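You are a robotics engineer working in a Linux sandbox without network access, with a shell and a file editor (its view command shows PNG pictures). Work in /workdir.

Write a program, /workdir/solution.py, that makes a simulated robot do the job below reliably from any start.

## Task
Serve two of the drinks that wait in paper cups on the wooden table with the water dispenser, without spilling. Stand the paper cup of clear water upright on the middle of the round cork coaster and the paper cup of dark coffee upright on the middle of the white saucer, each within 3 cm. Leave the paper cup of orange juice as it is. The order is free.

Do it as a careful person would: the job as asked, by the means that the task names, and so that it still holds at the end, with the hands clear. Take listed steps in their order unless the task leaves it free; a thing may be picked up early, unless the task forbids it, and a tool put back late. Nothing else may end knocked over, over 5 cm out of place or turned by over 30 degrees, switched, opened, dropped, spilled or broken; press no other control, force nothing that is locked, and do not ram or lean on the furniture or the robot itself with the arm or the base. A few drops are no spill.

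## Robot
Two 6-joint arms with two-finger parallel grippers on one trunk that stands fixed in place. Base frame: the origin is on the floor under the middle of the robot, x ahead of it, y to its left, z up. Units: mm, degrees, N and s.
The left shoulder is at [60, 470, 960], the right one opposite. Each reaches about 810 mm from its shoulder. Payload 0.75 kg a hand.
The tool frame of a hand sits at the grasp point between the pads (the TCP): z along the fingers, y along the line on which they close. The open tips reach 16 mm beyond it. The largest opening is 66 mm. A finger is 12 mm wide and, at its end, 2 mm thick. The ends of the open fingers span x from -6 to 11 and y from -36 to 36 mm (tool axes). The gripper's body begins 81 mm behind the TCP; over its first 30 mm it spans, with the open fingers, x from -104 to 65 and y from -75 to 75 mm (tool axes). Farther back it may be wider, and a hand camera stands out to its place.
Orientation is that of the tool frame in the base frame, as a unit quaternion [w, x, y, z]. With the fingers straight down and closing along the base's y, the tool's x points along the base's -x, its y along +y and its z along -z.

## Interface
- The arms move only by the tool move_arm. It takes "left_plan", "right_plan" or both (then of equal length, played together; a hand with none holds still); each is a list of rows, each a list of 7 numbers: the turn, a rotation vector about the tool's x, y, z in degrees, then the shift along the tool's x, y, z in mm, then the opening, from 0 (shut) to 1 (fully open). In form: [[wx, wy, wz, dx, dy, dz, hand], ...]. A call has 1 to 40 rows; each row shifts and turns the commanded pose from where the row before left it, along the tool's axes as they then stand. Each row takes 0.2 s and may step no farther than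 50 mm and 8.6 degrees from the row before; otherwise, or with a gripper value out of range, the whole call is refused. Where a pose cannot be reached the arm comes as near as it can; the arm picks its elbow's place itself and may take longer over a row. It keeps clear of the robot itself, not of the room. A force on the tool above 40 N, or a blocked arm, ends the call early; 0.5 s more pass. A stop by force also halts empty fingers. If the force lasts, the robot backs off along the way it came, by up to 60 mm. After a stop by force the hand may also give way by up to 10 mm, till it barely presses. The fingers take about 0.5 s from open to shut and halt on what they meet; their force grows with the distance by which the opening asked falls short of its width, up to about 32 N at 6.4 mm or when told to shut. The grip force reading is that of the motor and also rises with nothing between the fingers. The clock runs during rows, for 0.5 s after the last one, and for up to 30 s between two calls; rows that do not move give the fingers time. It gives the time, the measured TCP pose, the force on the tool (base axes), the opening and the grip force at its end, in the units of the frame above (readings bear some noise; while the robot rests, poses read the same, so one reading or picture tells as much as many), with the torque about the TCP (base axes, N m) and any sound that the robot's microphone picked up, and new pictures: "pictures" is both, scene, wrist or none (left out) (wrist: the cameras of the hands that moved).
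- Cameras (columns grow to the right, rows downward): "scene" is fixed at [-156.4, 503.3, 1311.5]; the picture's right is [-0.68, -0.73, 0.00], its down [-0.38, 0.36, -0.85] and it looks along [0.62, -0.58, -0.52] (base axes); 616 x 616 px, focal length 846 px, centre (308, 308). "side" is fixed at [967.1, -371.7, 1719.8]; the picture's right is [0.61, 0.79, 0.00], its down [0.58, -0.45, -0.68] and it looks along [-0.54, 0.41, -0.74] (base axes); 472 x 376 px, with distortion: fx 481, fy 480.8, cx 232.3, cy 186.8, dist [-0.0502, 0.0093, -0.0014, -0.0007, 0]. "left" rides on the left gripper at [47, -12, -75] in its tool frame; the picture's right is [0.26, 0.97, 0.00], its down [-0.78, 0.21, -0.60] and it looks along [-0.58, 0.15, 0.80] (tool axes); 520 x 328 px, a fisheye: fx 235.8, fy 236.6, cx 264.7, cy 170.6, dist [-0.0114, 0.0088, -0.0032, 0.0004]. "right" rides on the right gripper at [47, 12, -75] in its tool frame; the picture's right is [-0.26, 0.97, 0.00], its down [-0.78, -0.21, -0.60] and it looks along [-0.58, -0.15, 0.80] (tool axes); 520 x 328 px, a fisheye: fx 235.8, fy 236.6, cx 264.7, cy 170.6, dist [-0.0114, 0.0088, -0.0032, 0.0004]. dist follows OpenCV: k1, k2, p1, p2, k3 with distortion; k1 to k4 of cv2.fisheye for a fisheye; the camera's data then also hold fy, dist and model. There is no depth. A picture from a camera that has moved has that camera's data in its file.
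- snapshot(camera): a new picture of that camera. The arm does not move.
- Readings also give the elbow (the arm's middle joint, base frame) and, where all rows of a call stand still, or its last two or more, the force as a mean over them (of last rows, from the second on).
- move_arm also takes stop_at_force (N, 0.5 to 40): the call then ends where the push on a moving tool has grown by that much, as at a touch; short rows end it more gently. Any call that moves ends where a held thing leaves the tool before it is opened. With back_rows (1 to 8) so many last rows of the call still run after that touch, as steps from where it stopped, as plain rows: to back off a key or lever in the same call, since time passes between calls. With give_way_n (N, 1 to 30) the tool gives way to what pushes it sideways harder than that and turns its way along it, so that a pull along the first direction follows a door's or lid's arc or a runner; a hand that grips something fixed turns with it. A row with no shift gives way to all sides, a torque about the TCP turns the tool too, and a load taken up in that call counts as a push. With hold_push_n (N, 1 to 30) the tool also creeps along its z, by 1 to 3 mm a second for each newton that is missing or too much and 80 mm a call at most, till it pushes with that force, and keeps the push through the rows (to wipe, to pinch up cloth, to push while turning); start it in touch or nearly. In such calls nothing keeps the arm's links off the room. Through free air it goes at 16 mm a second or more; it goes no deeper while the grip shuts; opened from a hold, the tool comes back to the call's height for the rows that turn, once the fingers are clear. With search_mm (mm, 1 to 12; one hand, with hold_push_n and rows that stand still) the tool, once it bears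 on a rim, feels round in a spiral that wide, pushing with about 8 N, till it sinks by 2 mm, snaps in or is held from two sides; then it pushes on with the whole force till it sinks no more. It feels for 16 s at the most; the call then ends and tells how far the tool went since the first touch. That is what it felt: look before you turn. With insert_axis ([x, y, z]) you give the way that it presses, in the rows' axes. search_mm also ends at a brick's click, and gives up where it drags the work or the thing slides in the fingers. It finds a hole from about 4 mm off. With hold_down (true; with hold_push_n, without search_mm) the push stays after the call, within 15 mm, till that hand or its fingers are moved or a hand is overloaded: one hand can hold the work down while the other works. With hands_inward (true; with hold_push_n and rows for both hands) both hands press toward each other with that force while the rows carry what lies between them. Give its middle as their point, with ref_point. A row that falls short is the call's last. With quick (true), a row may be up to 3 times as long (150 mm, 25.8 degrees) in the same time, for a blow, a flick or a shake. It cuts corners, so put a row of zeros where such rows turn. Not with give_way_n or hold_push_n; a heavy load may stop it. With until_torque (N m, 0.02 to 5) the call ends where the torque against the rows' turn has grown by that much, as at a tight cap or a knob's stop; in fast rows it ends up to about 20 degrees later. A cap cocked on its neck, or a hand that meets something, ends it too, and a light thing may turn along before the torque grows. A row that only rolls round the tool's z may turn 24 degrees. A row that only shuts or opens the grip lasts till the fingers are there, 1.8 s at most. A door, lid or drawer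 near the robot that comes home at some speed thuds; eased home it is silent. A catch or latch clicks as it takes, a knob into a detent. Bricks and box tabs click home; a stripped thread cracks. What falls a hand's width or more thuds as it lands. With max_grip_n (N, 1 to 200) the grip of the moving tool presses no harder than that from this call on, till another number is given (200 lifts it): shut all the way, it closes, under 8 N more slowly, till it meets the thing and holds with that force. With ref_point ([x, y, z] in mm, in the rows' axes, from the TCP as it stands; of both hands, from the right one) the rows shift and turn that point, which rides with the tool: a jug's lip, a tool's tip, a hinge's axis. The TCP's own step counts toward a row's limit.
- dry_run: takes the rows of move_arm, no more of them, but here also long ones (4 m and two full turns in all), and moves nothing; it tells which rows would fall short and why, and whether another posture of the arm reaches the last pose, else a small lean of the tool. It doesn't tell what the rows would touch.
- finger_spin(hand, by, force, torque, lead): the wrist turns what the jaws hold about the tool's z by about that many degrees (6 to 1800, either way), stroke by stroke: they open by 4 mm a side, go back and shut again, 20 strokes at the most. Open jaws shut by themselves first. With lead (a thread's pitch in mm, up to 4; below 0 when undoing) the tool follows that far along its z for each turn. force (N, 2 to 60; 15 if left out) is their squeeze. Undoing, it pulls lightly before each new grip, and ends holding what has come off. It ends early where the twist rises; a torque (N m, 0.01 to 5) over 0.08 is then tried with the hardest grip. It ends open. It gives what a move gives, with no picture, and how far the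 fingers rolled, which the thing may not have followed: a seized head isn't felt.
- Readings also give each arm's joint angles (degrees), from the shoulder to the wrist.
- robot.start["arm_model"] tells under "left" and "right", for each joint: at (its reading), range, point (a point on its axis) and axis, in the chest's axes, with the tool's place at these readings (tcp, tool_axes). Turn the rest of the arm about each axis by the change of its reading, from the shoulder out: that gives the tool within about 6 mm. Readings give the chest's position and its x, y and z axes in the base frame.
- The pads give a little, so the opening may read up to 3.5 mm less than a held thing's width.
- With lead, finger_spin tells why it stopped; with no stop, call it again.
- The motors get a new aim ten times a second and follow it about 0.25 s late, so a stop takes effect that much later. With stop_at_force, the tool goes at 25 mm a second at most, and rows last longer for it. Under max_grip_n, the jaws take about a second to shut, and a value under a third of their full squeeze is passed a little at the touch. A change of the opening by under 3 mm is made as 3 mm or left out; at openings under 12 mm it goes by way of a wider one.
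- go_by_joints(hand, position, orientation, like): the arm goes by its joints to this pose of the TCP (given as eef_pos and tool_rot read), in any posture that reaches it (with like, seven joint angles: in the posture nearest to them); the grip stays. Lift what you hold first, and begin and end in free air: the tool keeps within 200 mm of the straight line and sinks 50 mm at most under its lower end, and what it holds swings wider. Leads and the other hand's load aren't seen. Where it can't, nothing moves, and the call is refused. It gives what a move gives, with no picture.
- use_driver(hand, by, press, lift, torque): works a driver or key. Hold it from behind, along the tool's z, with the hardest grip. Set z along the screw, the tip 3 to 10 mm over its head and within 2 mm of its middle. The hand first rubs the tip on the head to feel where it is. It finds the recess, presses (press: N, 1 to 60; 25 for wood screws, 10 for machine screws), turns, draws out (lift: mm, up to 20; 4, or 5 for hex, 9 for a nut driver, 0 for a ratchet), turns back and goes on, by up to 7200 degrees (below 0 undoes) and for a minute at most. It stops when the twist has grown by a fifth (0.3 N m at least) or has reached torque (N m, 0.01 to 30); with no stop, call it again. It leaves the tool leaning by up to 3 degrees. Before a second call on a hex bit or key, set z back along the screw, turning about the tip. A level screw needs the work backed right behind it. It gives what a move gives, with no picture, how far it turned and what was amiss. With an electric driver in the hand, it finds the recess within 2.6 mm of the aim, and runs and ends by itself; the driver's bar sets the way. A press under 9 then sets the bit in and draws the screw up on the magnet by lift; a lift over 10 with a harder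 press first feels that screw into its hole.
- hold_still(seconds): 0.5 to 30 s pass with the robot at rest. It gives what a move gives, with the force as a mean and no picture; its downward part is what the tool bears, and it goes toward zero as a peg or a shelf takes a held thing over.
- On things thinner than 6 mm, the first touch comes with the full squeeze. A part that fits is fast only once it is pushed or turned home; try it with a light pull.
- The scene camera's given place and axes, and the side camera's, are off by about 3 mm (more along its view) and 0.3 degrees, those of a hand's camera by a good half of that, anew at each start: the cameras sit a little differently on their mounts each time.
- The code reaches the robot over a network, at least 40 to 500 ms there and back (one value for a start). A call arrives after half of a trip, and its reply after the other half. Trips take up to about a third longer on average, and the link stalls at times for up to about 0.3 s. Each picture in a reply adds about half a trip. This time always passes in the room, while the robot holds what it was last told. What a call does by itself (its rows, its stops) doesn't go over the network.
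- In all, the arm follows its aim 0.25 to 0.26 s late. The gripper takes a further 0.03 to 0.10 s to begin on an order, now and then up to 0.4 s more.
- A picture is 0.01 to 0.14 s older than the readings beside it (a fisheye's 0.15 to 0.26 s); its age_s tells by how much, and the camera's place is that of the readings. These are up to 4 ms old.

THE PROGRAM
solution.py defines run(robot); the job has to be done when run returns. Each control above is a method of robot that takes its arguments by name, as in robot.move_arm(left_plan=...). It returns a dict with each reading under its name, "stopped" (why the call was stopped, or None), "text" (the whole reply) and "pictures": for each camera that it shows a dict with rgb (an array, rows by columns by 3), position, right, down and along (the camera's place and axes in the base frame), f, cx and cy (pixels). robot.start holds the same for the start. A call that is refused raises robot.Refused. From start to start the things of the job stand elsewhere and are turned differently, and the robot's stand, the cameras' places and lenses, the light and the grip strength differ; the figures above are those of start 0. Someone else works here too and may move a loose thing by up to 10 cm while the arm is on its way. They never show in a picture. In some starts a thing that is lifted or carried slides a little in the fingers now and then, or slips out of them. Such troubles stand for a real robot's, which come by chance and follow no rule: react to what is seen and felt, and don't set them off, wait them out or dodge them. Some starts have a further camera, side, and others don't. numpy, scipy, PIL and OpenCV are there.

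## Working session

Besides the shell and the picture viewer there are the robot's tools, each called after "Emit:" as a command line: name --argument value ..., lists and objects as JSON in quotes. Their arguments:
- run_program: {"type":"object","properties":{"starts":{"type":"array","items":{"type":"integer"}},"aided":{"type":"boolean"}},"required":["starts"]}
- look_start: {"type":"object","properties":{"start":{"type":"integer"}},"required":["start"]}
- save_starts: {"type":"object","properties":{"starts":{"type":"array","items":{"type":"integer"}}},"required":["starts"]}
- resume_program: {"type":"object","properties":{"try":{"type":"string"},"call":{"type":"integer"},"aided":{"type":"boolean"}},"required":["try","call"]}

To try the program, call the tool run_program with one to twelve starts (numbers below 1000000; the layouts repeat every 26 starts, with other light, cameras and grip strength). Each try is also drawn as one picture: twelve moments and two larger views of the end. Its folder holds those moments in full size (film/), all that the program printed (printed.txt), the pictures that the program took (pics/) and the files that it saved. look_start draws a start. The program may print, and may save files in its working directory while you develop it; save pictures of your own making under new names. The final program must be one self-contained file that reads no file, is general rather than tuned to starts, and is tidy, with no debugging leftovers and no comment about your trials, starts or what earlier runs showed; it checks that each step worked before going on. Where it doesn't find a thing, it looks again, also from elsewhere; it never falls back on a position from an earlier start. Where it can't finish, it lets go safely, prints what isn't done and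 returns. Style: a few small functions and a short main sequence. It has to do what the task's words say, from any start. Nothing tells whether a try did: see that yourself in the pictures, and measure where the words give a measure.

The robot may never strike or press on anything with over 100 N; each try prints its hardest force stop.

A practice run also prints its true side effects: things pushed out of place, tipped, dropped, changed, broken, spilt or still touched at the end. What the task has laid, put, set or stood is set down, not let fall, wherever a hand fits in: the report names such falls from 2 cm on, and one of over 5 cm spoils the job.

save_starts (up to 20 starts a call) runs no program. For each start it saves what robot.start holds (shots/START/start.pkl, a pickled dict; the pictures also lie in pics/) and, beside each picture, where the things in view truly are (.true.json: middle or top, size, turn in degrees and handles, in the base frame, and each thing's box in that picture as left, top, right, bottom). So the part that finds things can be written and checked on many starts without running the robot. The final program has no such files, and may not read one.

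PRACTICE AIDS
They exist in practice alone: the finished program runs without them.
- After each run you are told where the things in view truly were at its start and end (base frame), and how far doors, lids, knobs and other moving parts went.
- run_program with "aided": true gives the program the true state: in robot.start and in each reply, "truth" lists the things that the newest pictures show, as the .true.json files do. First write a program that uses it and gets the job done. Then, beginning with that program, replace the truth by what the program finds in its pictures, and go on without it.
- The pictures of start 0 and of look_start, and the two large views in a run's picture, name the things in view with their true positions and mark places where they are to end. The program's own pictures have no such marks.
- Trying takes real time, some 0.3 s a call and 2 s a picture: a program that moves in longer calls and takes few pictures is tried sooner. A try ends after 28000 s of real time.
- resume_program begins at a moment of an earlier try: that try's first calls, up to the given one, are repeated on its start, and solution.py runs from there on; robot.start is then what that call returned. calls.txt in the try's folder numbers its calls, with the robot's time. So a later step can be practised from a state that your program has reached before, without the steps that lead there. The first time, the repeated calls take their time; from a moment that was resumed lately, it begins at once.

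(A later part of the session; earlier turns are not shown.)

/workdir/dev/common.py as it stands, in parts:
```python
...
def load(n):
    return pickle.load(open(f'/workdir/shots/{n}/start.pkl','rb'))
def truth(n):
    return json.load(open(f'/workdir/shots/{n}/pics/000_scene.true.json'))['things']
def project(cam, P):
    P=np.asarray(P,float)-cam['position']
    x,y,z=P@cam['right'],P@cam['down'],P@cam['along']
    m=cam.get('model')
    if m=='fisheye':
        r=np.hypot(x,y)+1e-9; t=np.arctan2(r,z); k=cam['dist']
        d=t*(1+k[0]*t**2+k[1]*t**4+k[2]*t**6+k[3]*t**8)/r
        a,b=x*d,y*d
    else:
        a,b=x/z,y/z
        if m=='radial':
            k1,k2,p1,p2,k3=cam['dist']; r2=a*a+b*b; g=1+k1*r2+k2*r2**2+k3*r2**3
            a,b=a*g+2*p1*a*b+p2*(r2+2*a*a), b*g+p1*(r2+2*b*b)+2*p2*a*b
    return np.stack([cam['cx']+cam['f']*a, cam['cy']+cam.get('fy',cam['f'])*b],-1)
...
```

```bash
cd /workdir/dev; cat > p1_vision.py <<'E'
"""Serve the water on the cork coaster and the coffee on the saucer.

A cup's rim is wider than the jaws open, so a cup is taken low on its tapered
body, from the side, with the fingers sloping down. Lengths are in mm.
"""
import itertools

import cv2
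import numpy as np
from scipy.spatial.transform import Rotation

UP = np.array([0.0, 0.0, 1.0])
TABLE = 750.0
FOOT_R, WALL_R, RIM_R, RIM_H = 25.0, 34.3, 35.0, 78.5     # the paper cup
SEAT_H = 6.0                                              # coaster's top, saucer's well
GOALS = {"coffee": "saucer", "water": "coaster"}
# Round edges: radius, height over the table, and the mix of log R, G, B that is higher inside.
EDGES = {"cup": (36.5, RIM_H, [0, 0, 3.0]),
         "saucer": (75.0, 19.0, [-1.0, 0, 3.5]),
         "coaster": (50.0, SEAT_H, [10.0, -9.0, 0])}
AREA = np.stack(np.meshgrid(np.arange(150, 860, 2.0), np.arange(-400, 640, 2.0)), -1)


class Trouble(Exception):
    """A step did not work out."""


def unit(v):
    return v / (np.linalg.norm(v, axis=-1, keepdims=True) + 1e-9)


def dist(a, b):
    return np.linalg.norm(np.asarray(a)[..., :2] - np.asarray(b)[..., :2], axis=-1)


def at_height(xy, z):
    return np.concatenate([xy, np.full(np.shape(xy)[:-1] + (1,), z)], -1)


def circle(n):
    a = np.linspace(0, 2 * np.pi, n, endpoint=False)
    return np.stack([np.cos(a), np.sin(a), 0 * a], -1)


# ---------------------------------------------------------------- seeing

def project(cam, points):
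    """Pixels of base-frame points."""
    x, y, z = ((points - cam["position"]) @ cam[k] for k in ("right", "down", "along"))
    if cam.get("model") == "fisheye":
        r = np.hypot(x, y) + 1e-9
        t = np.arctan2(r, z)
        gain = t * np.polyval([*cam["dist"][::-1], 1], t * t) / r
        a, b = x * gain, y * gain
    else:
        k1, k2, p1, p2, k3 = cam.get("dist", np.zeros(5))
        a, b = (np.clip(v / np.maximum(z, 1), -1, 1) for v in (x, y))
        r2 = a * a + b * b
        gain = np.polyval([k3, k2, k1, 1], r2)
        a, b = (a * gain + 2 * p1 * a * b + p2 * (r2 + 2 * a * a),
                b * gain + 2 * p2 * a * b + p1 * (r2 + 2 * b * b))
    return np.stack([cam["cx"] + cam["f"] * a, cam["cy"] + cam.get("fy", cam["f"]) * b], -1)


def sampler(cam, blur=0.7):
    """A function from base-frame points to their log colours, NaN outside the picture."""
    image = np.log(cv2.GaussianBlur(cam["rgb"].astype(np.float32), (0, 0), blur) + 8)

    def colours(points):
        pixels = project(cam, points).astype(np.float32)
        return cv2.remap(image, np.atleast_3d(pixels.T).T, None, cv2.INTER_LINEAR,
                         borderValue=(np.nan,) * 3).reshape(points.shape)
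    return colours


def support(contrast):
    """Mean evidence along an outline, up to 1; no single point counts for much."""
    return np.tanh(np.nan_to_num(contrast).clip(-0.2)).mean(-1)


def cup_score(cam, colours, foot, axis, reach=1.0):
    """How well cups (rows of foot and axis) match the bright rim, dark foot and two sides."""
    foot, axis = foot[:, None], axis[:, None]
    eye = cam["position"] - foot
    eye_h = (eye * axis).sum(-1, keepdims=True)
    near = unit(eye - eye_h * axis)
    pixel = reach * np.linalg.norm(eye, axis=-1, keepdims=True) / cam["f"]
    taper = (WALL_R - FOOT_R) / RIM_H
    limb = np.arccos(np.clip((FOOT_R + taper * eye_h) / (eye * near).sum(-1, keepdims=True), -1, 1))

    def arc(angle, radius, height):
        out = np.cos(angle) * near + np.sin(angle) * np.cross(axis, near)
        points = foot + radius * out + height * axis
        across = unit(np.cross(np.cross(axis, out), points - cam["position"]))
        return points, out, across

    half = np.where(eye_h > RIM_H + 3, np.pi, 1.3)
    points, _, across = arc(np.linspace(-1, 1, 48, endpoint=False)[:, None] * half, RIM_R, RIM_H)
    step = across * np.maximum(2.3 * reach, 2 * pixel)
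    rim = colours(points) - np.maximum(colours(points + step), colours(points - step))
    points, _, across = arc(np.linspace(-0.9, 0.9, 20)[:, None] * limb, FOOT_R, 0)
    step = 1.2 * pixel * across * np.sign((across * (points - foot - 40 * axis)).sum(-1, keepdims=True))
    base = colours(points + step) - colours(points - step)
    height = np.tile(np.linspace(5, 70, 14), 2)[:, None]
    points, out, _ = arc(np.repeat([-1, 1], 14)[:, None] * limb, FOOT_R + taper * height, height)
    sides = colours(points + 1.2 * pixel * out) - colours(points - 1.2 * pixel * out)
    return (0.4 * support(4 * rim[..., 2]) + 0.3 * support(2 * base.mean(-1))
            + 0.3 * support(2 * np.linalg.norm(sides, axis=-1)))


def disc_score(colours, kind, foot):
    """How well coasters or saucers (rows of foot) match their round edge."""
    radius, height, mix = EDGES[kind]
    centre = foot[:, None] + height * UP
    step = colours(centre + (radius - 3.5) * circle(60)) - colours(centre + (radius + 3.5) * circle(60))
    return support(np.minimum(step @ mix, 10 * step[..., 0 if kind == "coaster" else 2] + 1))


def climb(score, start, spread, rounds=12, n=200):
    """Maximise score(rows of parameters) by the cross-entropy method."""
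    rng = np.random.default_rng(0)
    mean, cov = np.array(start, float), np.diag(np.square(spread, dtype=float))
    for _ in range(rounds):
        tries = rng.multivariate_normal(mean, cov, n)
        best = tries[np.argsort(-score(tries))[:n // 10]]
        cov = 0.3 * cov + 0.7 * (best - mean).T @ (best - mean) / len(best)
        mean = best.mean(0)
    return mean, float(score(mean[None])[0])


def round_edges(colours, kind, count):
    """The likeliest places of such a round edge, from a top view of its plane."""
    radius, height, mix = EDGES[kind]
    view = colours(at_height(AREA, TABLE + height)) @ np.float32(mix)
    slope = np.nan_to_num(np.stack(np.gradient(cv2.GaussianBlur(view, (0, 0), 0.7))[::-1]))
    slope /= np.linalg.norm(slope, axis=0) + 0.2
    offsets = 2 * np.mgrid[-42:43, -42:43][::-1]
    length = np.linalg.norm(offsets, axis=0) + 1e-9
    kernels = -offsets / length * np.exp(-0.5 * ((length - radius) / 1.5) ** 2)
    votes = sum(cv2.filter2D(s, -1, k) for s, k in zip(slope, kernels))
    peaks = votes == cv2.dilate(votes, np.ones((21, 21)))
    return AREA[peaks][np.argsort(-votes[peaks])[:count]]


def find(cam, kind):
    """(score, foot) of each thing of this kind that the picture may show, best first."""
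    colours = sampler(cam, 1.2 if kind == "coaster" else 0.8)
    found = []
    for xy in round_edges(colours, kind, 6 if kind == "cup" else 3):
        if kind == "cup":
            foot, score = climb(lambda f: cup_score(cam, colours, f, UP[None]), [*xy, TABLE], [3, 3, 3], 8, 100)
        else:
            foot, score = climb(lambda f: disc_score(colours, kind, f), [*xy, TABLE], [3, 3, 0.1], 6, 100)
        found.append((score, foot))
    return sorted(found, key=lambda f: -f[0])


def drink_shares(cam, foot):
    """Shares of a cup's mouth that look like each drink, with its white rim as the reference."""
    colours = sampler(cam)
    mouth = foot + RIM_H * UP
    white = np.nanmedian(colours(mouth + RIM_R * circle(48)), axis=0)
    inside = colours(np.concatenate([mouth + r * circle(2 * r) for r in range(4, 31, 3)])) - white
    warmth, light = inside[:, 0] - inside[:, 2], inside.mean(1)
    juice = (warmth > 0.6) & (inside[:, 0] > -0.8)
    return {"juice": juice.mean(),
            "coffee": ((light < -0.9) & (warmth > 0.05) & ~juice).mean(),
            "water": ((light > -1.1) & (warmth < -0.06)).mean()}
E
cat > t_find.py <<'E'
import sys,time
from common import load,truth,json
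from p1_vision import *
np.set_printoptions(suppress=True,precision=2,linewidth=170)
import pickle
res=[]
for n in list(range(26))+list(range(100,120)):
    s=load(n); T=[t for t in truth(n) if 'size' in t and 'centre' in t]
    cups=sorted([t for t in T if t['name']=='paper cup'],key=lambda t:t['centre'][1])
    P={'cup':[(nm,t['centre']) for nm,t in zip(['water','coffee','juice'],cups)]}
    for t in T:
        if t['name']!='paper cup': P[t['name']]=[(t['name'],t['centre'])]
    for cn,cam in s['pictures'].items():
        for kind in EDGES:
            t0=time.time()
            for sc,f in find(cam,kind):
                nm,c=min(P[kind],key=lambda p:dist(p[1],f))
                ok=dist(c,f)<(15 if cn in('scene','side') else 35)
                res.append(dict(n=n,cam=cn,kind=kind,name=nm if ok else None,score=sc,err=f-[c[0],c[1],750],foot=f,sh=drink_shares(cam,f) if kind=='cup' and sc>0.3 else None,t=time.time()-t0))
pickle.dump(res,open('find.pkl','wb'))
E
time python3 t_find.py; cat > t_rep.py <<'E'
import pickle,numpy as np
np.set_printoptions(suppress=True,precision=2,linewidth=170)
R=pickle.load(open('find.pkl','rb'))
for cam in('scene','side','left','right'):
    for kind in('cup','saucer','coaster'):
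        r=[x for x in R if x['cam']==cam and x['kind']==kind]
        for nm in sorted({x['name'] for x in r if x['name']}):
            g=sorted([x for x in r if x['name']==nm],key=lambda x:x['score']); e=np.array([x['err'] for x in g if x['score']>0.45])
            print(cam,nm,len(g),'low',[(x['n'],round(x['score'],2)) for x in g[:4]],'med %.2f'%g[len(g)//2]['score'],'err',e.mean(0) if len(e) else '',np.abs(e).max(0) if len(e) else '')
        print('     false',[(x['n'],round(x['score'],2)) for x in sorted([x for x in r if not x['name']],key=lambda x:-x['score'])[:4]],'t %.2f'%max(x['t'] for x in r))
for nm in('water','coffee','juice'):
    g=[x for x in R if x['name']==nm and x['score']>0.45]
    for k in('water','coffee','juice'):
        v=sorted([(round(float(x['sh'][k]),2),x['n'],x['cam']) for x in g]); print(nm,k,v[:5] if k==nm else v[-4:])
E
python3 t_rep.py
```

```text
scene coffee 45 low [(114, 0.51), (110, 0.55), (117, 0.74), (18, 0.75)] med 0.82 err [-2.29  3.18 -1.71] [13.23 11.55  9.42]
scene juice 8 low [(25, 0.47), (9, 0.67), (108, 0.77), (117, 0.79)] med 0.79 err [-1.55  3.   -2.59] [10.16  7.71  8.78]
scene water 44 low [(106, 0.36), (13, 0.58), (1, 0.61), (5, 0.66)] med 0.77 err [-1.22  2.15 -2.54] [11.41 10.48 11.04]
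     false [(17, 0.88), (17, 0.82), (4, 0.78), (17, 0.72)] t 0.33
scene saucer 45 low [(104, 0.84), (8, 0.86), (18, 0.94), (4, 0.98)] med 0.99 err [-2.62  2.02  0.03] [12.07 12.42  0.33]
     false [(17, 0.99), (107, 0.42), (4, 0.41), (1, 0.4)] t 0.09
scene coaster 46 low [(4, 0.79), (104, 0.8), (0, 0.84), (10, 0.87)] med 0.92 err [-1.21 -0.01  0.04] [9.59 8.01 0.23]
     false [(4, 0.46), (104, 0.37), (6, 0.37), (103, 0.36)] t 0.10
side coffee 22 low [(15, 0.65), (20, 0.66), (102, 0.66), (24, 0.68)] med 0.74 err [-0.37  2.46 -0.54] [10.68 11.97 13.36]
side juice 15 low [(10, 0.46), (108, 0.52), (107, 0.63), (18, 0.63)] med 0.70 err [-3.12  2.73 -3.73] [ 9.97 10.23 12.38]
side water 26 low [(107, 0.51), (13, 0.6), (103, 0.61), (112, 0.62)] med 0.68 err [-1.77  2.63 -7.22] [11.06 11.3  21.26]
     false [(5, 0.77), (8, 0.77), (19, 0.74), (104, 0.73)] t 0.31
side saucer 46 low [(21, 0.58), (113, 0.77), (18, 0.79), (2, 0.81)] med 0.95 err [-1.25  1.05  0.07] [10.64  9.67  0.38]
     false [(9, 0.42), (6, 0.38), (15, 0.37), (21, 0.37)] t 0.09
side coaster 45 low [(3, 0.58), (18, 0.61), (11, 0.64), (103, 0.64)] med 0.72 err [-0.75 -0.48  0.06] [8.46 7.23 0.36]
     false [(109, 0.53), (6, 0.44), (5, 0.42), (112, 0.42)] t 0.10
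left coffee 33 low [(10, 0.34), (4, 0.36), (113, 0.44), (13, 0.47)] med 0.63 err [-1.6  -0.65 -3.99] [13.7  14.05 12.64]
left juice 23 low [(20, 0.48), (10, 0.52), (113, 0.53), (108, 0.54)] med 0.61 err [ -1.71  -4.95 -10.72] [18.55 18.39 23.78]
left water 7 low [(111, 0.2), (7, 0.21), (112, 0.28), (18, 0.38)] med 0.38 err [-11.82  -6.63 -12.44] [28.03 10.88 12.44]
     false [(22, 0.53), (13, 0.41), (105, 0.33), (105, 0.33)] t 0.28
left saucer 41 low [(104, 0.41), (109, 0.41), (113, 0.42), (6, 0.43)] med 0.61 err [ 0.24 -3.04 -0.11] [23.25 32.85  0.63]
     false [(108, 0.48), (10, 0.47), (101, 0.45), (7, 0.43)] t 0.09
left coaster 29 low [(115, 0.34), (112, 0.4), (107, 0.42), (119, 0.48)] med 0.68 err [-0.97 -0.22 -0.08] [20.11 31.38  0.64]
     false [(106, 0.64), (114, 0.63), (2, 0.58), (1, 0.56)] t 0.09
right coffee 10 low [(25, 0.14), (9, 0.21), (110, 0.36), (1, 0.39)] med 0.62 err [ 6.99  4.17 -6.05] [17.19 10.7  13.93]
right water 20 low [(100, 0.29), (24, 0.29), (15, 0.29), (102, 0.33)] med 0.48 err [ 11.58 -14.18  -9.56] [22.18 24.19 15.31]
     false [(3, 0.5), (18, 0.34), (108, 0.33), (23, 0.28)] t 0.27
right saucer 42 low [(18, 0.41), (21, 0.46), (13, 0.49), (112, 0.49)] med 0.69 err [ 2.78 -5.82 -0.24] [27.03 31.52  0.88]
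     false [(107, 0.58), (18, 0.5), (101, 0.48), (118, 0.41)] t 0.08
right coaster 44 low [(2, 0.25), (1, 0.28), (10, 0.47), (11, 0.48)] med 0.75 err [ 0.03 -6.62 -0.05] [30.08 28.05  0.77]
     false [(3, 0.77), (107, 0.74), (108, 0.54), (20, 0.5)] t 0.08
water water [(0.42, 23, 'right'), (0.44, 106, 'right'), (0.47, 118, 'side'), (0.49, 1, 'scene'), (0.5, 9, 'right')]
water coffee [(0.0, 118, 'scene'), (0.0, 118, 'side'), (0.0, 119, 'scene'), (0.02, 106, 'right')]
water juice [(0.0, 117, 'side'), (0.0, 118, 'scene'), (0.0, 118, 'side'), (0.0, 119, 'scene')]
coffee water [(0.48, 106, 'side'), (0.49, 112, 'right'), (0.64, 8, 'side'), (0.66, 20, 'side')]
coffee coffee [(0.02, 103, 'right'), (0.14, 20, 'side'), (0.16, 25, 'left'), (0.2, 3, 'scene'), (0.2, 103, 'left')]
coffee juice [(0.0, 118, 'right'), (0.0, 118, 'scene'), (0.0, 119, 'left'), (0.0, 119, 'scene')]
juice water [(0.0, 114, 'left'), (0.0, 116, 'left'), (0.0, 117, 'scene'), (0.02, 101, 'side')]
juice coffee [(0.0, 116, 'left'), (0.0, 117, 'scene'), (0.01, 111, 'left'), (0.03, 20, 'left')]
juice juice [(0.21, 117, 'scene'), (0.23, 20, 'left'), (0.23, 108, 'scene'), (0.26, 25, 'scene'), (0.27, 1, 'side')]
real	1m2.801s
user	0m59.376s
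sys	0m4.496s
```

```bash
cd /workdir/dev; sed -i 's/\[\*xy, TABLE\], \[3, 3, 3\], 8, 100/[*xy, TABLE], [3, 3, 3 if cam.get("model") == "fisheye" else 0.1], 8, 100/' p1_vision.py; sed -i "s/(15 if cn in('scene','side') else 35)/(30 if cn in('scene','side') else 60)/" t_find.py; python3 t_find.py; python3 t_rep.py | cut -c1-190 | head -30; python3 - <<'E'
import pickle,numpy as np
np.set_printoptions(suppress=True,precision=0,linewidth=170)
R=pickle.load(open('find.pkl','rb'))
for n in (17,3,107,4):
    for cam in('scene','side','left','right'):
        print(n,cam,[(x['name'],x['err'][:2]) for x in R if x['n']==n and x['cam']==cam and x['name'] and x['score']>0.5])
print([(x['n'],x['cam'],x['kind'],x['foot'],round(x['score'],2)) for x in R if not x['name'] and x['score']>0.48])
E
```

```text
scene coffee 46 low [(114, 0.51), (110, 0.55), (117, 0.74), (111, 0.75)] med 0.82 err [-2.12  2.12 -0.21] [12.32 13.39  0.96]
scene juice 10 low [(25, 0.46), (103, 0.65), (9, 0.67), (108, 0.77)] med 0.79 err [-1.83  2.19 -0.17] [12.05 11.9   0.68]
scene water 46 low [(106, 0.36), (13, 0.57), (1, 0.61), (5, 0.65)] med 0.76 err [-1.27  1.2  -0.23] [10.72  9.09  0.95]
     false [(7, 0.32), (10, 0.32), (23, 0.28), (20, 0.28)] t 0.32
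scene saucer 46 low [(104, 0.84), (8, 0.86), (18, 0.94), (4, 0.98)] med 0.99 err [-2.88  2.2   0.03] [14.49 12.42  0.33]
     false [(107, 0.42), (4, 0.41), (1, 0.4), (101, 0.39)] t 0.08
scene coaster 46 low [(4, 0.79), (104, 0.8), (0, 0.84), (10, 0.87)] med 0.92 err [-1.21 -0.01  0.04] [9.59 8.01 0.23]
     false [(4, 0.46), (104, 0.37), (6, 0.37), (103, 0.36)] t 0.09
side coffee 34 low [(107, 0.62), (109, 0.63), (13, 0.64), (7, 0.64)] med 0.71 err [-0.77  0.6  -0.18] [11.63  9.47  0.76]
side juice 18 low [(10, 0.46), (108, 0.52), (113, 0.62), (107, 0.63)] med 0.69 err [-1.43 -0.23 -0.18] [8.63 6.7  0.55]
side water 43 low [(107, 0.51), (113, 0.56), (3, 0.56), (16, 0.58)] med 0.66 err [ 0.12  0.2  -0.41] [14.02  9.74  1.63]
     false [(13, 0.51), (18, 0.45), (101, 0.44), (118, 0.37)] t 0.30
side saucer 46 low [(21, 0.58), (113, 0.77), (18, 0.79), (2, 0.81)] med 0.95 err [-1.25  1.05  0.07] [10.64  9.67  0.38]
     false [(9, 0.42), (6, 0.38), (15, 0.37), (21, 0.37)] t 0.08
side coaster 45 low [(3, 0.58), (18, 0.61), (11, 0.64), (103, 0.64)] med 0.72 err [-0.75 -0.48  0.06] [8.46 7.23 0.36]
     false [(109, 0.53), (6, 0.44), (5, 0.42), (112, 0.42)] t 0.08
left coffee 35 low [(7, 0.11), (110, 0.14), (10, 0.34), (4, 0.36)] med 0.63 err [-1.6  -0.65 -3.99] [13.7  14.05 12.64]
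left juice 25 low [(110, 0.13), (13, 0.41), (20, 0.48), (10, 0.52)] med 0.60 err [ -1.71  -4.95 -10.72] [18.55 18.39 23.78]
left water 12 low [(5, 0.04), (110, 0.11), (0, 0.13), (4, 0.16)] med 0.27 err [-11.82  -6.63 -12.44] [28.03 10.88 12.44]
     false [(22, 0.53), (105, 0.33), (105, 0.33), (1, 0.26)] t 0.27
left saucer 43 low [(111, 0.38), (104, 0.41), (109, 0.41), (113, 0.42)] med 0.60 err [-0.65 -2.3  -0.12] [30.67 32.85  0.63]
     false [(108, 0.48), (101, 0.45), (7, 0.43), (21, 0.43)] t 0.09
left coaster 38 low [(10, 0.31), (115, 0.34), (0, 0.37), (115, 0.4)] med 0.65 err [-3.   -1.26 -0.07] [44.82 45.65  0.64]
     false [(106, 0.64), (2, 0.58), (1, 0.56), (13, 0.53)] t 0.08
right coffee 15 low [(0, 0.09), (5, 0.13), (25, 0.14), (11, 0.15)] med 0.36 err [ 6.99  4.17 -6.05] [17.19 10.7  13.93]
right water 24 low [(103, 0.09), (19, 0.13), (107, 0.28), (100, 0.29)] med 0.43 err [ 11.74 -16.47  -9.44] [22.18 39.36 15.31]
     false [(108, 0.33), (23, 0.28), (2, 0.28), (110, 0.23)] t 0.30
right saucer 46 low [(116, 0.31), (114, 0.33), (117, 0.39), (18, 0.41)] med 0.68 err [ 3.12 -6.6  -0.26] [27.03 38.44  0.88]
     false [(18, 0.5), (101, 0.48), (118, 0.41), (19, 0.4)] t 0.10
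right coaster 48 low [(2, 0.25), (1, 0.28), (4, 0.43), (10, 0.47)] med 0.75 err [-0.7  -8.15 -0.05] [41.51 40.09  0.77]
17 scene [('juice', array([-12.,  11.])), ('coffee', array([-12.,   9.])), ('water', array([-11.,   7.])), ('saucer', array([-14.,  10.])), ('coaster', array([-10.,   5.]))]
17 side [('juice', array([-1., -2.])), ('coffee', array([ 0., -2.])), ('water', array([ 1., -1.])), ('saucer', array([-0., -1.])), ('coaster', array([ 2., -0.]))]
17 left [('coffee', array([-5.,  5.])), ('saucer', array([-12.,  15.]))]
17 right [('saucer', array([-4.,  1.])), ('coaster', array([-10.,  -2.]))]
3 scene [('coffee', array([4., 4.])), ('water', array([5., 2.])), ('saucer', array([4., 3.])), ('coaster', array([ 6., -1.]))]
3 side [('coffee', array([-8.,  5.])), ('water', array([-7.,  2.])), ('saucer', array([-11.,   5.])), ('coaster', array([-5., -1.]))]
3 left [('coffee', array([-2.,  2.])), ('juice', array([-19.,   8.])), ('saucer', array([  7., -17.]))]
3 right [('saucer', array([ 15., -32.])), ('coaster', array([  3., -40.]))]
107 scene [('coffee', array([-2.,  1.])), ('water', array([-2., -0.])), ('saucer', array([-3.,  2.])), ('coaster', array([-3., -1.]))]
107 side [('juice', array([2., 4.])), ('coffee', array([2., 3.])), ('water', array([1., 1.])), ('saucer', array([-2.,  5.])), ('coaster', array([1., 2.]))]
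107 left [('juice', array([-17.,   4.])), ('coffee', array([-2., -2.]))]
107 right [('saucer', array([ 17., -38.])), ('coaster', array([  6., -38.]))]
4 scene [('coffee', array([ 4., -1.])), ('water', array([ 5., -1.])), ('saucer', array([4., 1.])), ('coaster', array([ 4., -3.]))]
4 side [('coffee', array([-5., -3.])), ('water', array([-5., -2.])), ('saucer', array([-6., -0.])), ('coaster', array([-4., -3.]))]
4 left [('juice', array([ -1., -15.])), ('coaster', array([  1., -31.]))]
4 right [('saucer', array([-27.,   3.]))]
[(0, 'left', 'coaster', array([628., 479., 750.]), 0.5), (1, 'left', 'coaster', array([734., 434., 749.]), 0.56), (2, 'left', 'coaster', array([731., 435., 750.]), 0.58), (13, 'left', 'coaster', array([747., 509., 750.]), 0.53), (13, 'left', 'coaster', array([533., -29., 750.]), 0.51), (13, 'side', 'cup', array([256., 436., 750.]), 0.51), (18, 'right', 'saucer', array([477., 216., 750.]), 0.5), (20, 'right', 'coaster', array([ 312., -157.,  750.]), 0.5), (22, 'left', 'cup', array([657., 392., 732.]), 0.53), (23, 'left', 'coaster', array([749., 497., 750.]), 0.52), (100, 'left', 'coaster', array([733., 430., 749.]), 0.5), (101, 'left', 'coaster', array([779., 546., 750.]), 0.49), (104, 'left', 'coaster', array([638., 491., 750.]), 0.5), (106, 'left', 'coaster', array([740., 447., 750.]), 0.64), (108, 'left', 'saucer', array([739., -32., 750.]), 0.48), (109, 'side', 'coaster', array([ 436., -209.,  750.]), 0.53)]
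```

```bash
cd /workdir; ls dev runs; cat > dev/exp2.py <<'E'
from p1_vision import *
import pickle
np.set_printoptions(suppress=True, precision=1, linewidth=170)
LOG=[]
def pose(r,h):
    w,x,y,z=r[h+'_tool_rot']
    return np.array(r[h+'_eef_pos'],float), Rotation.from_quat([x,y,z,w])
def tool(head,pitch):
    return Rotation.from_euler('ZY',[head,90+pitch],degrees=True)
class Arm:
    def __init__(s,robot,h):
        s.robot,s.h=robot,h; s.p,s.R=pose(robot.start,h); s.g=1; s.q,s.Q=s.p,s.R
        s.sh=np.array([60,470 if h=='left' else -470,0.])
    def cyl(s,p,pitch):
        d=p-s.sh; return np.array([np.degrees(np.arctan2(d[1],d[0])),np.hypot(d[0],d[1]),p[2],pitch])
    def pose(s,c):
        a=np.radians(c[0]); return s.sh+[c[1]*np.cos(a),c[1]*np.sin(a),c[2]],tool(c[0],c[3])
    def send(s,poses,**kw):
        rows=[]
        for p,R in poses:
            rows.append([*map(float,(s.R.inv()*R).as_rotvec(degrees=True)),*map(float,s.R.inv().apply(p-s.p)),s.g]); s.p,s.R=p,R
        r=s.robot.move_arm(**{s.h+'_plan':rows},**kw); s.q,s.Q=pose(r,s.h); LOG.append(r)
        extra=[l for l in r['text'].split('\n') if 'short' in l]
        print(s.h,'cmd',s.cyl(s.p,0)[:3],'err',s.cyl(s.q,0)[1:3]-s.cyl(s.p,0)[1:3],'lat %.1f'%s.R.inv().apply(s.q-s.p)[1],'rot',(s.R.inv()*s.Q).as_rotvec(degrees=True),np.array(r[s.h+'_joint angles'])[[1,3,4,5,6]],r['stopped'],extra)
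        return r
    def start(s):
        c=s.cyl(s.p,90); c[2]=max(c[2],970); p,R=s.pose(c); rv=(s.R.inv()*R).as_rotvec(); n=int(np.degrees(np.linalg.norm(rv))/8)+3
        s.send([(s.p+(p-s.p)*t,s.R*Rotation.from_rotvec(rv*t)) for t in np.arange(1,n+1)/n]); s.c=c
    def go(s,c,step=30,**kw):
        c=np.array(c,float); d=c-s.c
        n=int(1.6*max(np.linalg.norm([np.radians(d[0])*max(c[1],s.c[1]),d[1],d[2]])/step,np.hypot(d[0],d[3])/8))+2
        r=s.send([s.pose(s.c+d*t) for t in 0.5-0.5*np.cos(np.pi*np.arange(1,n+1)/n)],**kw); s.c=c
        return r
def fit_cup(cam,foot,wide=30):
    mid=foot+40*UP; look=unit(mid-cam['position']); side=unit(np.cross(look,UP)); frame=np.array([side,np.cross(side,look),look])
    def cups(X):
        axis=unit(UP+at_height(np.radians(X[:,3:]),0))
        return mid+X[:,:3]@frame-40*axis,axis
    g=np.arange(-wide,wide+1,3.); G=np.array(list(itertools.product(g,g,(-12,0,12),[0],[0])))
    rough=sampler(cam,1.6); fine=sampler(cam)
    x=G[cup_score(cam,rough,*cups(G),1.8).argmax()]
    x,s=climb(lambda X:cup_score(cam,rough,*cups(X),1.5),x,[2,2,6,4,4],8,300)
    x,s=climb(lambda X:cup_score(cam,fine,*cups(X)),x,[1,1,2,1.5,1.5],12,300)
    f,a=cups(x[None]); return f[0],a[0],s
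def probe(robot,A,xy,pitch=38):
    foot=np.r_[xy,750.]; c=A.cyl(foot+32*UP,pitch); ax=np.array([0,-np.cos(np.radians(pitch)),np.sin(np.radians(pitch)),0])
    A.go([c[0],c[1]-130,950,pitch],40)
    fw=unit(foot*[1,1,0]-A.sh); lt=np.cross(UP,fw); f=foot
    for d in (130,90,60):
        A.go(c+ax*d,12)
        r=robot.snapshot(camera=A.h); LOG.append(r); r['pose']=(A.q,A.Q.as_quat()); r['foot']=foot
        f,a,s=fit_cup(r['pictures'][A.h],f); e=f+40*a-foot-40*UP
        print('      d',d,'cup err fwd/left/up',np.array([e@fw,e@lt,e[2]]),'axis fwd/left',np.degrees([a@fw,a@lt]),'score %.2f'%s)
    A.go([c[0],c[1]-130,950,pitch],40)
E
cat > solution.py <<'E'
import sys; sys.path.append('/workdir/dev')
from exp2 import *
def run(robot):
    T=sorted([np.array(t['centre'][:2]) for t in robot.start['truth'] if t['name']=='paper cup'],key=lambda c:c[1])
    L,R=Arm(robot,'left'),Arm(robot,'right')
    try:
        for A,s in((L,-1),(R,1)):
            A.start(); A.go([10*s,370,980,80],45)
        probe(robot,L,T[1]); L.go([-10,370,980,80],45)
        if dist(T[0],R.sh)<790: probe(robot,R,T[0])
    finally:
        pickle.dump(LOG,open('log.pkl','wb'))
E
```

```text
dev:
__pycache__
common.py
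exp.py
find.pkl
fit0.py
p1_vision.py
t_find.py
t_rep.py

runs:
003_start0
004_start0
005_start0
```

Emit:
run_program --starts '[3,4,1,21]' --aided true

```text
start 3: the program ran to its end; ended at 42 s after 21 calls; force stops 0; side effects: none; picture: runs/007_start3/film.png
truly, at the start (base frame, mm): paper cup middle [606.0, 69.0, 790.0], turned 9.0 degrees; coaster top [532.0, -66.0, 756.0], turned 131.0 degrees; paper cup middle [531.0, 235.0, 790.0], turned 158.0 degrees; saucer top [356.0, 95.0, 756.0], turned -31.0 degrees; saucer middle [356.0, 95.0, 760.0], turned -31.0 degrees; coaster middle [532.0, -66.0, 753.0], turned 131.0 degrees; paper cup middle [640.0, 456.0, 790.0], turned -45.0 degrees
truly, at the end (base frame, mm): paper cup middle [606.0, 69.0, 790.0], turned 9.0 degrees; coaster top [532.0, -66.0, 756.0], turned 131.0 degrees; paper cup middle [531.0, 235.0, 790.0], turned 158.0 degrees; saucer top [356.0, 95.0, 756.0], turned -31.0 degrees; coaster middle [532.0, -66.0, 753.0], turned 131.0 degrees; saucer middle [356.0, 95.0, 760.0], turned -31.0 degrees; hot tap lever middle [798.0, -29.0, 913.0], turned to -0.0 degrees (shut 0.0, open 13.0); paper cup middle [640.0, 456.0, 790.0], turned -45.0 degrees; cold tap lever middle [864.0, -96.0, 913.0], turned to -0.0 degrees (shut 0.0, open 13.0); drip grille middle [833.0, -60.0, 776.0], turned -45.0 degrees; drip tray middle [833.0, -61.0, 767.0], turned -45.0 degrees; water dispenser middle [911.0, 17.0, 933.0], turned -45.0 degrees
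truly, parts that move: hot tap lever turns from 0 (shut) to 13 (open) degrees: -0 at the start, -0 to -0 on the way, -0 at the end; cold tap lever turns from 0 (shut) to 13 (open) degrees: -0 at the start, -0 to -0 on the way, -0 at the end
left cmd [-32.4 353.1 992.7] err [ 0.8 -0.9] lat 0.0 rot [-0.   0.4 -0.6] [  0.6 102.4   0.   77.3   0.5] None []
left cmd [-10. 370. 980.] err [ 0.4 -5.5] lat -1.1 rot [0.5 1.3 0.1] [ -1.1 108.4   0.6  64.1  -0.5] None []
right cmd [ 54.  486.8 994.8] err [ 1.  -5.8] lat 0.3 rot [-0.   0.5  0.4] [27.1 65.   0.  88.5  0.4] None []
right cmd [ 10. 370. 980.] err [ 0.6 -5.3] lat 1.8 rot [-0.9  0.9 -0. ] [ -1.3 108.7   1.1  63.6  -0.8] None []
left cmd [-26.5 396.4 950. ] err [0.7 2.5] lat 1.1 rot [-0.1 -0.  -0.1] [ -9.8 139.1   3.5  -1.3  -3.5] None []
left cmd [-26.5 423.9 862. ] err [-2.   2.8] lat 0.4 rot [-0.2  0.1 -0. ] [  9.9 139.1   0.7 -20.8  -0.7] None []
      d 130 cup err fwd/left/up [-2.3 18.1  1.1] axis fwd/left [0.6 3.4] score 0.83
left cmd [-26.5 455.4 837.4] err [-2.3  2.7] lat -0.4 rot [-0.1  0.2  0.1] [ 18.3 132.7   0.4 -22.7  -0.4] None []
      d 90 cup err fwd/left/up [ 2.2 19.6 -2.1] axis fwd/left [5.7 4.7] score 0.76
left cmd [-26.5 479.1 818.9] err [-1.5  2.8] lat -0.5 rot [-0.1  0.2  0.1] [ 24.2 127.3   0.4 -23.3  -0.5] None []
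      d 60 cup err fwd/left/up [-2.6 17.6  0.9] axis fwd/left [0.8 3.4] score 0.83
left cmd [-26.5 396.4 950. ] err [ 1.5 -3.7] lat -1.4 rot [0.1 0.5 0. ] [ -8.7 139.2   2.3  -2.   -2.2] None []
left cmd [-10. 370. 980.] err [-2.5  0.7] lat -1.7 rot [ 0.5 -0.3  0.1] [ -2.9 109.4   0.6  63.2  -0.4] None []
right cmd [ 44.6 637.2 950. ] err [-3.4  2.3] lat -2.5 rot [-0.1  0.3  0.3] [29.6 82.9  0.9 15.9 -0.8] None []
right cmd [ 44.6 664.8 862. ] err [-2.4  2.7] lat -0.7 rot [0.  0.3 0.4] [42.6 77.8  0.9  8.  -0.6] None []
      d 130 cup err fwd/left/up [ -1.9   6.1 -17.5] axis fwd/left [ 3.6 -1.7] score 0.67
right cmd [ 44.6 696.3 837.4] err [-1.4  3.5] lat -0.5 rot [-0.1 -0.1  0.4] [51.2 66.2  0.9 10.7 -0.6] None []
      d 90 cup err fwd/left/up [ -1.5   5.2 -15.7] axis fwd/left [ 3.6 -1.4] score 0.71
right cmd [ 44.6 719.9 818.9] err [-1.1  3.5] lat -0.5 rot [-0.1 -0.   0.3] [58.5 55.2  0.6 14.4 -0.3] None []
      d 60 cup err fwd/left/up [ -1.2   4.6 -14.2] axis fwd/left [ 3.4 -1.7] score 0.65
right cmd [ 44.6 637.2 950. ] err [  1.  -14.8] lat -0.1 rot [-0.1  1.2  0.3] [32.  82.   0.7 15.3 -0.4] None []

start 4: the program ran to its end; ended at 41 s after 21 calls; force stops 0; side effects: none; picture: runs/007_start4/film.png
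truly, at the start (base frame, mm): paper cup middle [617.0, 70.0, 790.0], turned 97.0 degrees; coaster top [479.0, -1.0, 756.0], turned -36.0 degrees; paper cup middle [561.0, 193.0, 790.0], turned -160.0 degrees; saucer top [363.0, 92.0, 756.0], turned -43.0 degrees; saucer middle [363.0, 92.0, 760.0], turned -43.0 degrees; coaster middle [479.0, -1.0, 753.0], turned -36.0 degrees; paper cup middle [617.0, 434.0, 790.0], turned -45.0 degrees
truly, at the end (base frame, mm): paper cup middle [618.0, 71.0, 790.0], turned 97.0 degrees; coaster top [479.0, -1.0, 756.0], turned -36.0 degrees; paper cup middle [561.0, 193.0, 790.0], turned -160.0 degrees; saucer top [363.0, 92.0, 756.0], turned -43.0 degrees; coaster middle [479.0, -1.0, 753.0], turned -36.0 degrees; saucer middle [363.0, 92.0, 760.0], turned -43.0 degrees; paper cup middle [617.0, 434.0, 790.0], turned -45.0 degrees; hot tap lever middle [798.0, -29.0, 913.0], turned to -0.0 degrees (shut 0.0, open 13.0); drip grille middle [833.0, -60.0, 776.0], turned -45.0 degrees; cold tap lever middle [864.0, -96.0, 913.0], turned to -0.0 degrees (shut 0.0, open 13.0); drip tray middle [833.0, -60.0, 767.0], turned -45.0 degrees; water dispenser middle [911.0, 17.0, 933.0], turned -45.0 degrees
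truly, parts that move: hot tap lever turns from 0 (shut) to 13 (open) degrees: -0 at the start, -0 to -0 on the way, -0 at the end; cold tap lever turns from 0 (shut) to 13 (open) degrees: -0 at the start, -0 to -0 on the way, -0 at the end
left cmd [-30.3 354.5 996.6] err [1.2 0.1] lat 0.3 rot [-0.1  0.3 -0.2] [  0.8 101.3  -0.1  78.3   0.3] None []
left cmd [-10. 370. 980.] err [ 0.5 -5.2] lat -3.2 rot [0.3 1.  0.2] [ -1.3 108.6   0.2  63.7   0. ] None []
right cmd [  60.9  451.8 1032.4] err [ 0.9 -3.1] lat -0.1 rot [0.  0.4 0.4] [19.1 70.   0.  91.4  0.4] None []
right cmd [ 10. 370. 980.] err [-0.  -9.1] lat 1.6 rot [-1.   1.2  0.1] [ -1.  109.    1.1  63.2  -0.8] None []
left cmd [-28.9 442.5 950. ] err [2.  6.4] lat 1.1 rot [-0.1 -0.4 -0. ] [ -2.  129.8   6.   -0.2  -6.1] None []
left cmd [-28.9 470.  862. ] err [-2.8  1.4] lat -1.2 rot [0.1 0.3 0.1] [ 15.6 129.3   0.2 -16.7  -0.3] None []
      d 130 cup err fwd/left/up [ 4.8 10.7  5.6] axis fwd/left [-0.9  1.4] score 0.74
left cmd [-28.9 501.6 837.4] err [-2.6  1.9] lat -1.2 rot [0.  0.3 0. ] [ 23.4 122.4   0.4 -17.4  -0.3] None []
      d 90 cup err fwd/left/up [ 3.6 10.8  5.3] axis fwd/left [-1.1  1.3] score 0.70
left cmd [-28.9 525.2 818.9] err [-2.2  1.8] lat -1.1 rot [0.1 0.3 0.2] [ 29.1 116.8  -0.1 -17.5  -0.1] None []
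      d 60 cup err fwd/left/up [ 2.3 10.4  4.6] axis fwd/left [-0.9  1.1] score 0.82
left cmd [-28.9 442.5 950. ] err [ 3.  -5.4] lat -0.9 rot [0.1 0.6 0.2] [ -0.3 129.8   0.4  -0.9  -0.6] None []
left cmd [-10. 370. 980.] err [-2.2  0.6] lat -2.4 rot [ 0.4 -0.3  0.2] [ -2.8 109.3   0.5  63.2  -0.3] None []
right cmd [ 44.1 645.8 950. ] err [-3.2  2. ] lat -1.9 rot [-0.2  0.4  0.6] [31.3 80.1  1.9 17.2 -1.4] None []
right cmd [ 44.1 673.3 862. ] err [-3.4  1.8] lat -0.2 rot [-0.4  0.5  0.5] [44.1 75.   3.2  9.4 -2.8] None []
      d 130 cup err fwd/left/up [ -3.4 -30.8  -2.4] axis fwd/left [ 1.4 -6.2] score 0.75
right cmd [ 44.1 704.9 837.4] err [-1.4  3. ] lat -0.1 rot [-0.3  0.1  0.5] [53.  62.5  1.2 12.7 -0.8] None []
      d 90 cup err fwd/left/up [  1.4 -30.7  -4.3] axis fwd/left [ 5.3 -8.8] score 0.69
right cmd [ 44.1 728.5 818.9] err [-0.4  1.9] lat 0.7 rot [-0.3  0.2  0.5] [61.1 50.   1.  17.1 -0.5] None []
      d 60 cup err fwd/left/up [ -1.3 -27.6   0.8] axis fwd/left [ 2.2 -6.7] score 0.75
right cmd [ 44.1 645.8 950. ] err [  0.7 -20.4] lat -0.3 rot [-0.3  1.6  0.5] [34.  79.4  1.4 16.3 -0.9] None []

start 1: the program ran to its end; ended at 42 s after 21 calls; force stops 0; side effects: none; picture: runs/007_start1/film.png
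truly, at the start (base frame, mm): paper cup middle [556.0, 11.0, 790.0], turned 131.0 degrees; coaster top [462.0, -52.0, 756.0], turned 143.0 degrees; paper cup middle [468.0, 175.0, 790.0], turned -177.0 degrees; saucer top [375.0, 77.0, 756.0], turned -45.0 degrees; coaster middle [462.0, -52.0, 753.0], turned 143.0 degrees; saucer middle [375.0, 77.0, 760.0], turned -45.0 degrees; paper cup middle [630.0, 374.0, 790.0], turned -45.0 degrees; hot tap lever middle [798.0, -29.0, 913.0], turned to -0.0 degrees (shut 0.0, open 13.0)
truly, at the end (base frame, mm): paper cup middle [556.0, 11.0, 790.0], turned 131.0 degrees; coaster top [462.0, -52.0, 756.0], turned 143.0 degrees; paper cup middle [468.0, 175.0, 790.0], turned -177.0 degrees; saucer top [375.0, 77.0, 756.0], turned -45.0 degrees; coaster middle [462.0, -52.0, 753.0], turned 143.0 degrees; saucer middle [375.0, 77.0, 760.0], turned -45.0 degrees; paper cup middle [630.0, 374.0, 790.0], turned -45.0 degrees; hot tap lever middle [798.0, -29.0, 913.0], turned to -0.0 degrees (shut 0.0, open 13.0); cold tap lever middle [864.0, -96.0, 913.0], turned to -0.0 degrees (shut 0.0, open 13.0); drip grille middle [833.0, -60.0, 776.0], turned -45.0 degrees; drip tray middle [833.0, -61.0, 767.0], turned -45.0 degrees
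truly, parts that move: hot tap lever turns from 0 (shut) to 13 (open) degrees: -0 at the start, -0 to -0 on the way, -0 at the end; cold tap lever turns from 0 (shut) to 13 (open) degrees: -0 at the start, -0 to -0 on the way, -0 at the end
left cmd [-42.  423.1 985.6] err [ 0.6 -2.3] lat -0.2 rot [-0.1  0.4 -0.4] [14.  86.4 -0.1 80.1  0.4] None []
left cmd [-10. 370. 980.] err [ 1.2 -5.3] lat -2.2 rot [0.6 1.1 0.1] [ -1.1 108.3   0.7  63.9  -0.4] None []
right cmd [ 47.2 509.3 970. ] err [ -0.6 -12.8] lat -0.2 rot [-0.   1.5  0.5] [33.3 60.7  0.  87.5  0.4] None []
right cmd [ 10. 370. 980.] err [ 1.6 -7. ] lat 1.2 rot [-0.9  0.9  0.1] [ -1.  108.6   1.   63.4  -0.8] None []
left cmd [-35.9 373.5 950. ] err [1.  1.2] lat 1.0 rot [-0.1  0.  -0.2] [-13.8 143.5   1.4  -1.6  -1.2] None []
left cmd [-35.9 401.  862. ] err [-1.3  2.8] lat -0.9 rot [ 0.1 -0.  -0. ] [  7.2 143.8  -0.2 -22.9   0.2] None []
      d 130 cup err fwd/left/up [-0.9 -6.8  9.9] axis fwd/left [-2.2  0.4] score 0.80
left cmd [-35.9 432.6 837.4] err [-1.7  3.4] lat -0.3 rot [-0.   0.1 -0.1] [ 15.9 137.5   0.1 -25.2   0. ] None []
      d 90 cup err fwd/left/up [-2.  -6.6  8.6] axis fwd/left [-1.9  0.5] score 0.75
left cmd [-35.9 456.2 818.9] err [-2.1  3.3] lat -0.1 rot [-0.   0.1 -0.1] [ 21.9 132.5   0.  -26.3   0.1] None []
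      d 60 cup err fwd/left/up [-3.9 -6.4  8.2] axis fwd/left [-2.1  0.4] score 0.80
left cmd [-35.9 373.5 950. ] err [ 1.5 -1.4] lat -0.3 rot [0.  0.3 0.1] [-13.4 143.4   4.7  -1.7  -4.8] None []
left cmd [-10. 370. 980.] err [-3.3  2. ] lat -2.5 rot [ 0.5 -0.5  0.1] [ -3.2 109.6   0.5  63.2  -0.3] None []
right cmd [ 44.1 560.9 950. ] err [-3.5  4. ] lat -1.5 rot [0.1 0.1 0.1] [ 16.5 104.2  -0.5   7.3   0.4] None []
right cmd [ 44.1 588.5 862. ] err [-2.   5.2] lat 0.9 rot [0.1 0.1 0.2] [ 30.5 100.7   2.9  -3.1  -2.8] None []
      d 130 cup err fwd/left/up [4.4 9.3 4.7] axis fwd/left [-0.8 -2. ] score 0.70
right cmd [ 44.1 620.  837.4] err [-1.2  6.5] lat 0.2 rot [-0.  -0.3  0.1] [38.  92.2  3.1 -2.5 -3. ] None []
      d 90 cup err fwd/left/up [1.8 8.6 4.9] axis fwd/left [-1.1 -1.8] score 0.72
right cmd [ 44.1 643.6 818.9] err [0.3 5.9] lat -1.0 rot [ 0.1 -0.3 -0. ] [44.1 84.5  2.6 -0.8 -2.7] None []
      d 60 cup err fwd/left/up [0.3 7.5 4.5] axis fwd/left [-0.6 -2. ] score 0.87
right cmd [ 44.1 560.9 950. ] err [  2.1 -11. ] lat 1.4 rot [ 0.1  1.  -0.1] [ 19.  103.2  -1.1   6.9   1.1] None []

start 21: the program ran to its end; ended at 41 s after 21 calls; force stops 0; side effects: none; picture: runs/007_start21/film.png
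truly, at the start (base frame, mm): paper cup middle [605.0, -30.0, 790.0], turned 23.0 degrees; coaster top [440.0, -92.0, 756.0], turned -140.0 degrees; paper cup middle [504.0, 226.0, 790.0], turned -17.0 degrees; saucer top [339.0, 43.0, 756.0], turned -45.0 degrees; coaster middle [440.0, -92.0, 753.0], turned -140.0 degrees; saucer middle [339.0, 43.0, 760.0], turned -45.0 degrees; paper cup middle [593.0, 340.0, 790.0], turned -45.0 degrees; hot tap lever middle [833.0, -136.0, 913.0], turned to -0.0 degrees (shut 0.0, open 13.0)
truly, at the end (base frame, mm): paper cup middle [605.0, -30.0, 790.0], turned 23.0 degrees; coaster top [440.0, -92.0, 756.0], turned -140.0 degrees; paper cup middle [504.0, 226.0, 790.0], turned -17.0 degrees; saucer top [339.0, 43.0, 756.0], turned -45.0 degrees; coaster middle [440.0, -92.0, 753.0], turned -140.0 degrees; paper cup middle [593.0, 340.0, 790.0], turned -45.0 degrees; saucer middle [339.0, 43.0, 760.0], turned -45.0 degrees; hot tap lever middle [833.0, -136.0, 913.0], turned to -0.0 degrees (shut 0.0, open 13.0); drip grille middle [869.0, -166.0, 776.0], turned -45.0 degrees; cold tap lever middle [900.0, -202.0, 913.0], turned to -0.0 degrees (shut 0.0, open 13.0); drip tray middle [869.0, -167.0, 767.0], turned -45.0 degrees; water dispenser middle [946.0, -89.0, 933.0], turned -45.0 degrees
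truly, parts that move: hot tap lever turns from 0 (shut) to 13 (open) degrees: -0 at the start, -0 to -0 on the way, -0 at the end; cold tap lever turns from 0 (shut) to 13 (open) degrees: -0 at the start, -0 to -0 on the way, -0 at the end
left cmd [-41.8 417.9 977.7] err [ 1.6 -1.8] lat -0.1 rot [ 0.1  0.2 -0.3] [13.3 88.8  0.  78.2  0.4] None []
left cmd [-10. 370. 980.] err [ 1.1 -5.6] lat -1.5 rot [ 0.7  0.8 -0. ] [ -1.2 108.6   0.8  63.5  -0.6] None []
right cmd [ 45.5 481.6 970. ] err [ -1.2 -15.5] lat 0.6 rot [-0.1  1.7  0.3] [27.2 71.5  0.1 83.   0.3] None []
right cmd [ 10. 370. 980.] err [ 1.3 -5.4] lat 2.5 rot [-0.8  1.1 -0.2] [ -1.1 108.3   0.9  63.9  -0.7] None []
left cmd [-28.8 376.6 950. ] err [ 0.8 -0.3] lat 0.4 rot [-0.1  0.4 -0.5] [-13.  142.7  -0.3  -1.2   0.7] None []
left cmd [-28.8 404.2 862. ] err [-2.5  2.5] lat -0.4 rot [-0.1 -0.  -0.2] [  7.5 143.3   0.2 -22.8   0. ] None []
      d 130 cup err fwd/left/up [ -3.8  14.  -13. ] axis fwd/left [ 3.4 -0.3] score 0.81
left cmd [-28.8 435.7 837.4] err [-1.8  2.8] lat -1.5 rot [ 0.2  0.2 -0. ] [ 16.3 136.9   0.  -25.1   0.1] None []
      d 90 cup err fwd/left/up [ -2.6  14.  -10.5] axis fwd/left [ 2.9 -0.4] score 0.80
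left cmd [-28.8 459.3 818.9] err [-2.   2.8] lat -1.1 rot [ 0.2  0.2 -0. ] [ 22.3 131.7  -0.1 -25.9   0.2] None []
      d 60 cup err fwd/left/up [-2.8 14.  -9.5] axis fwd/left [ 4.1 -0.8] score 0.91
left cmd [-28.8 376.6 950. ] err [ 2.8 -1.6] lat -1.5 rot [ 0.3  0.1 -0.1] [-12.5 142.7  -2.   -1.9   2.1] None []
left cmd [-10. 370. 980.] err [-1.3  1. ] lat -2.0 rot [ 0.8 -0.2  0.1] [ -2.7 109.1   0.9  63.4  -0.6] None []
right cmd [ 38.9 570.4 950. ] err [-4.4  2.5] lat -1.7 rot [0.1 0.2 0.3] [ 18.1 102.1  -0.1   8.1   0.4] None []
right cmd [ 38.9 598.  862. ] err [-1.7  4.2] lat 1.7 rot [-0.1  0.2  0.4] [32.  98.   1.3 -1.8 -0.8] None []
      d 130 cup err fwd/left/up [ 2.5 21.5 -0.3] axis fwd/left [0.3 4. ] score 0.69
right cmd [ 38.9 629.5 837.4] err [-0.7  5.1] lat -0.7 rot [ 0.  -0.2  0.5] [39.6 89.2  2.4 -1.  -2. ] None []
      d 90 cup err fwd/left/up [ 1.2 17.6 -0.5] axis fwd/left [-0.1  4.5] score 0.66
right cmd [ 38.9 653.2 818.9] err [-0.5  4.5] lat 0.0 rot [-0.1 -0.2  0.3] [45.6 81.7  1.4  0.6 -1.1] None []
      d 60 cup err fwd/left/up [ 2.5 16.1 -0.6] axis fwd/left [2.5 3.1] score 0.73
right cmd [ 38.9 570.4 950. ] err [  3.1 -11.5] lat 2.8 rot [-0.1  0.9  0.1] [ 20.7 100.6  -0.7   7.7   1. ] None []
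```

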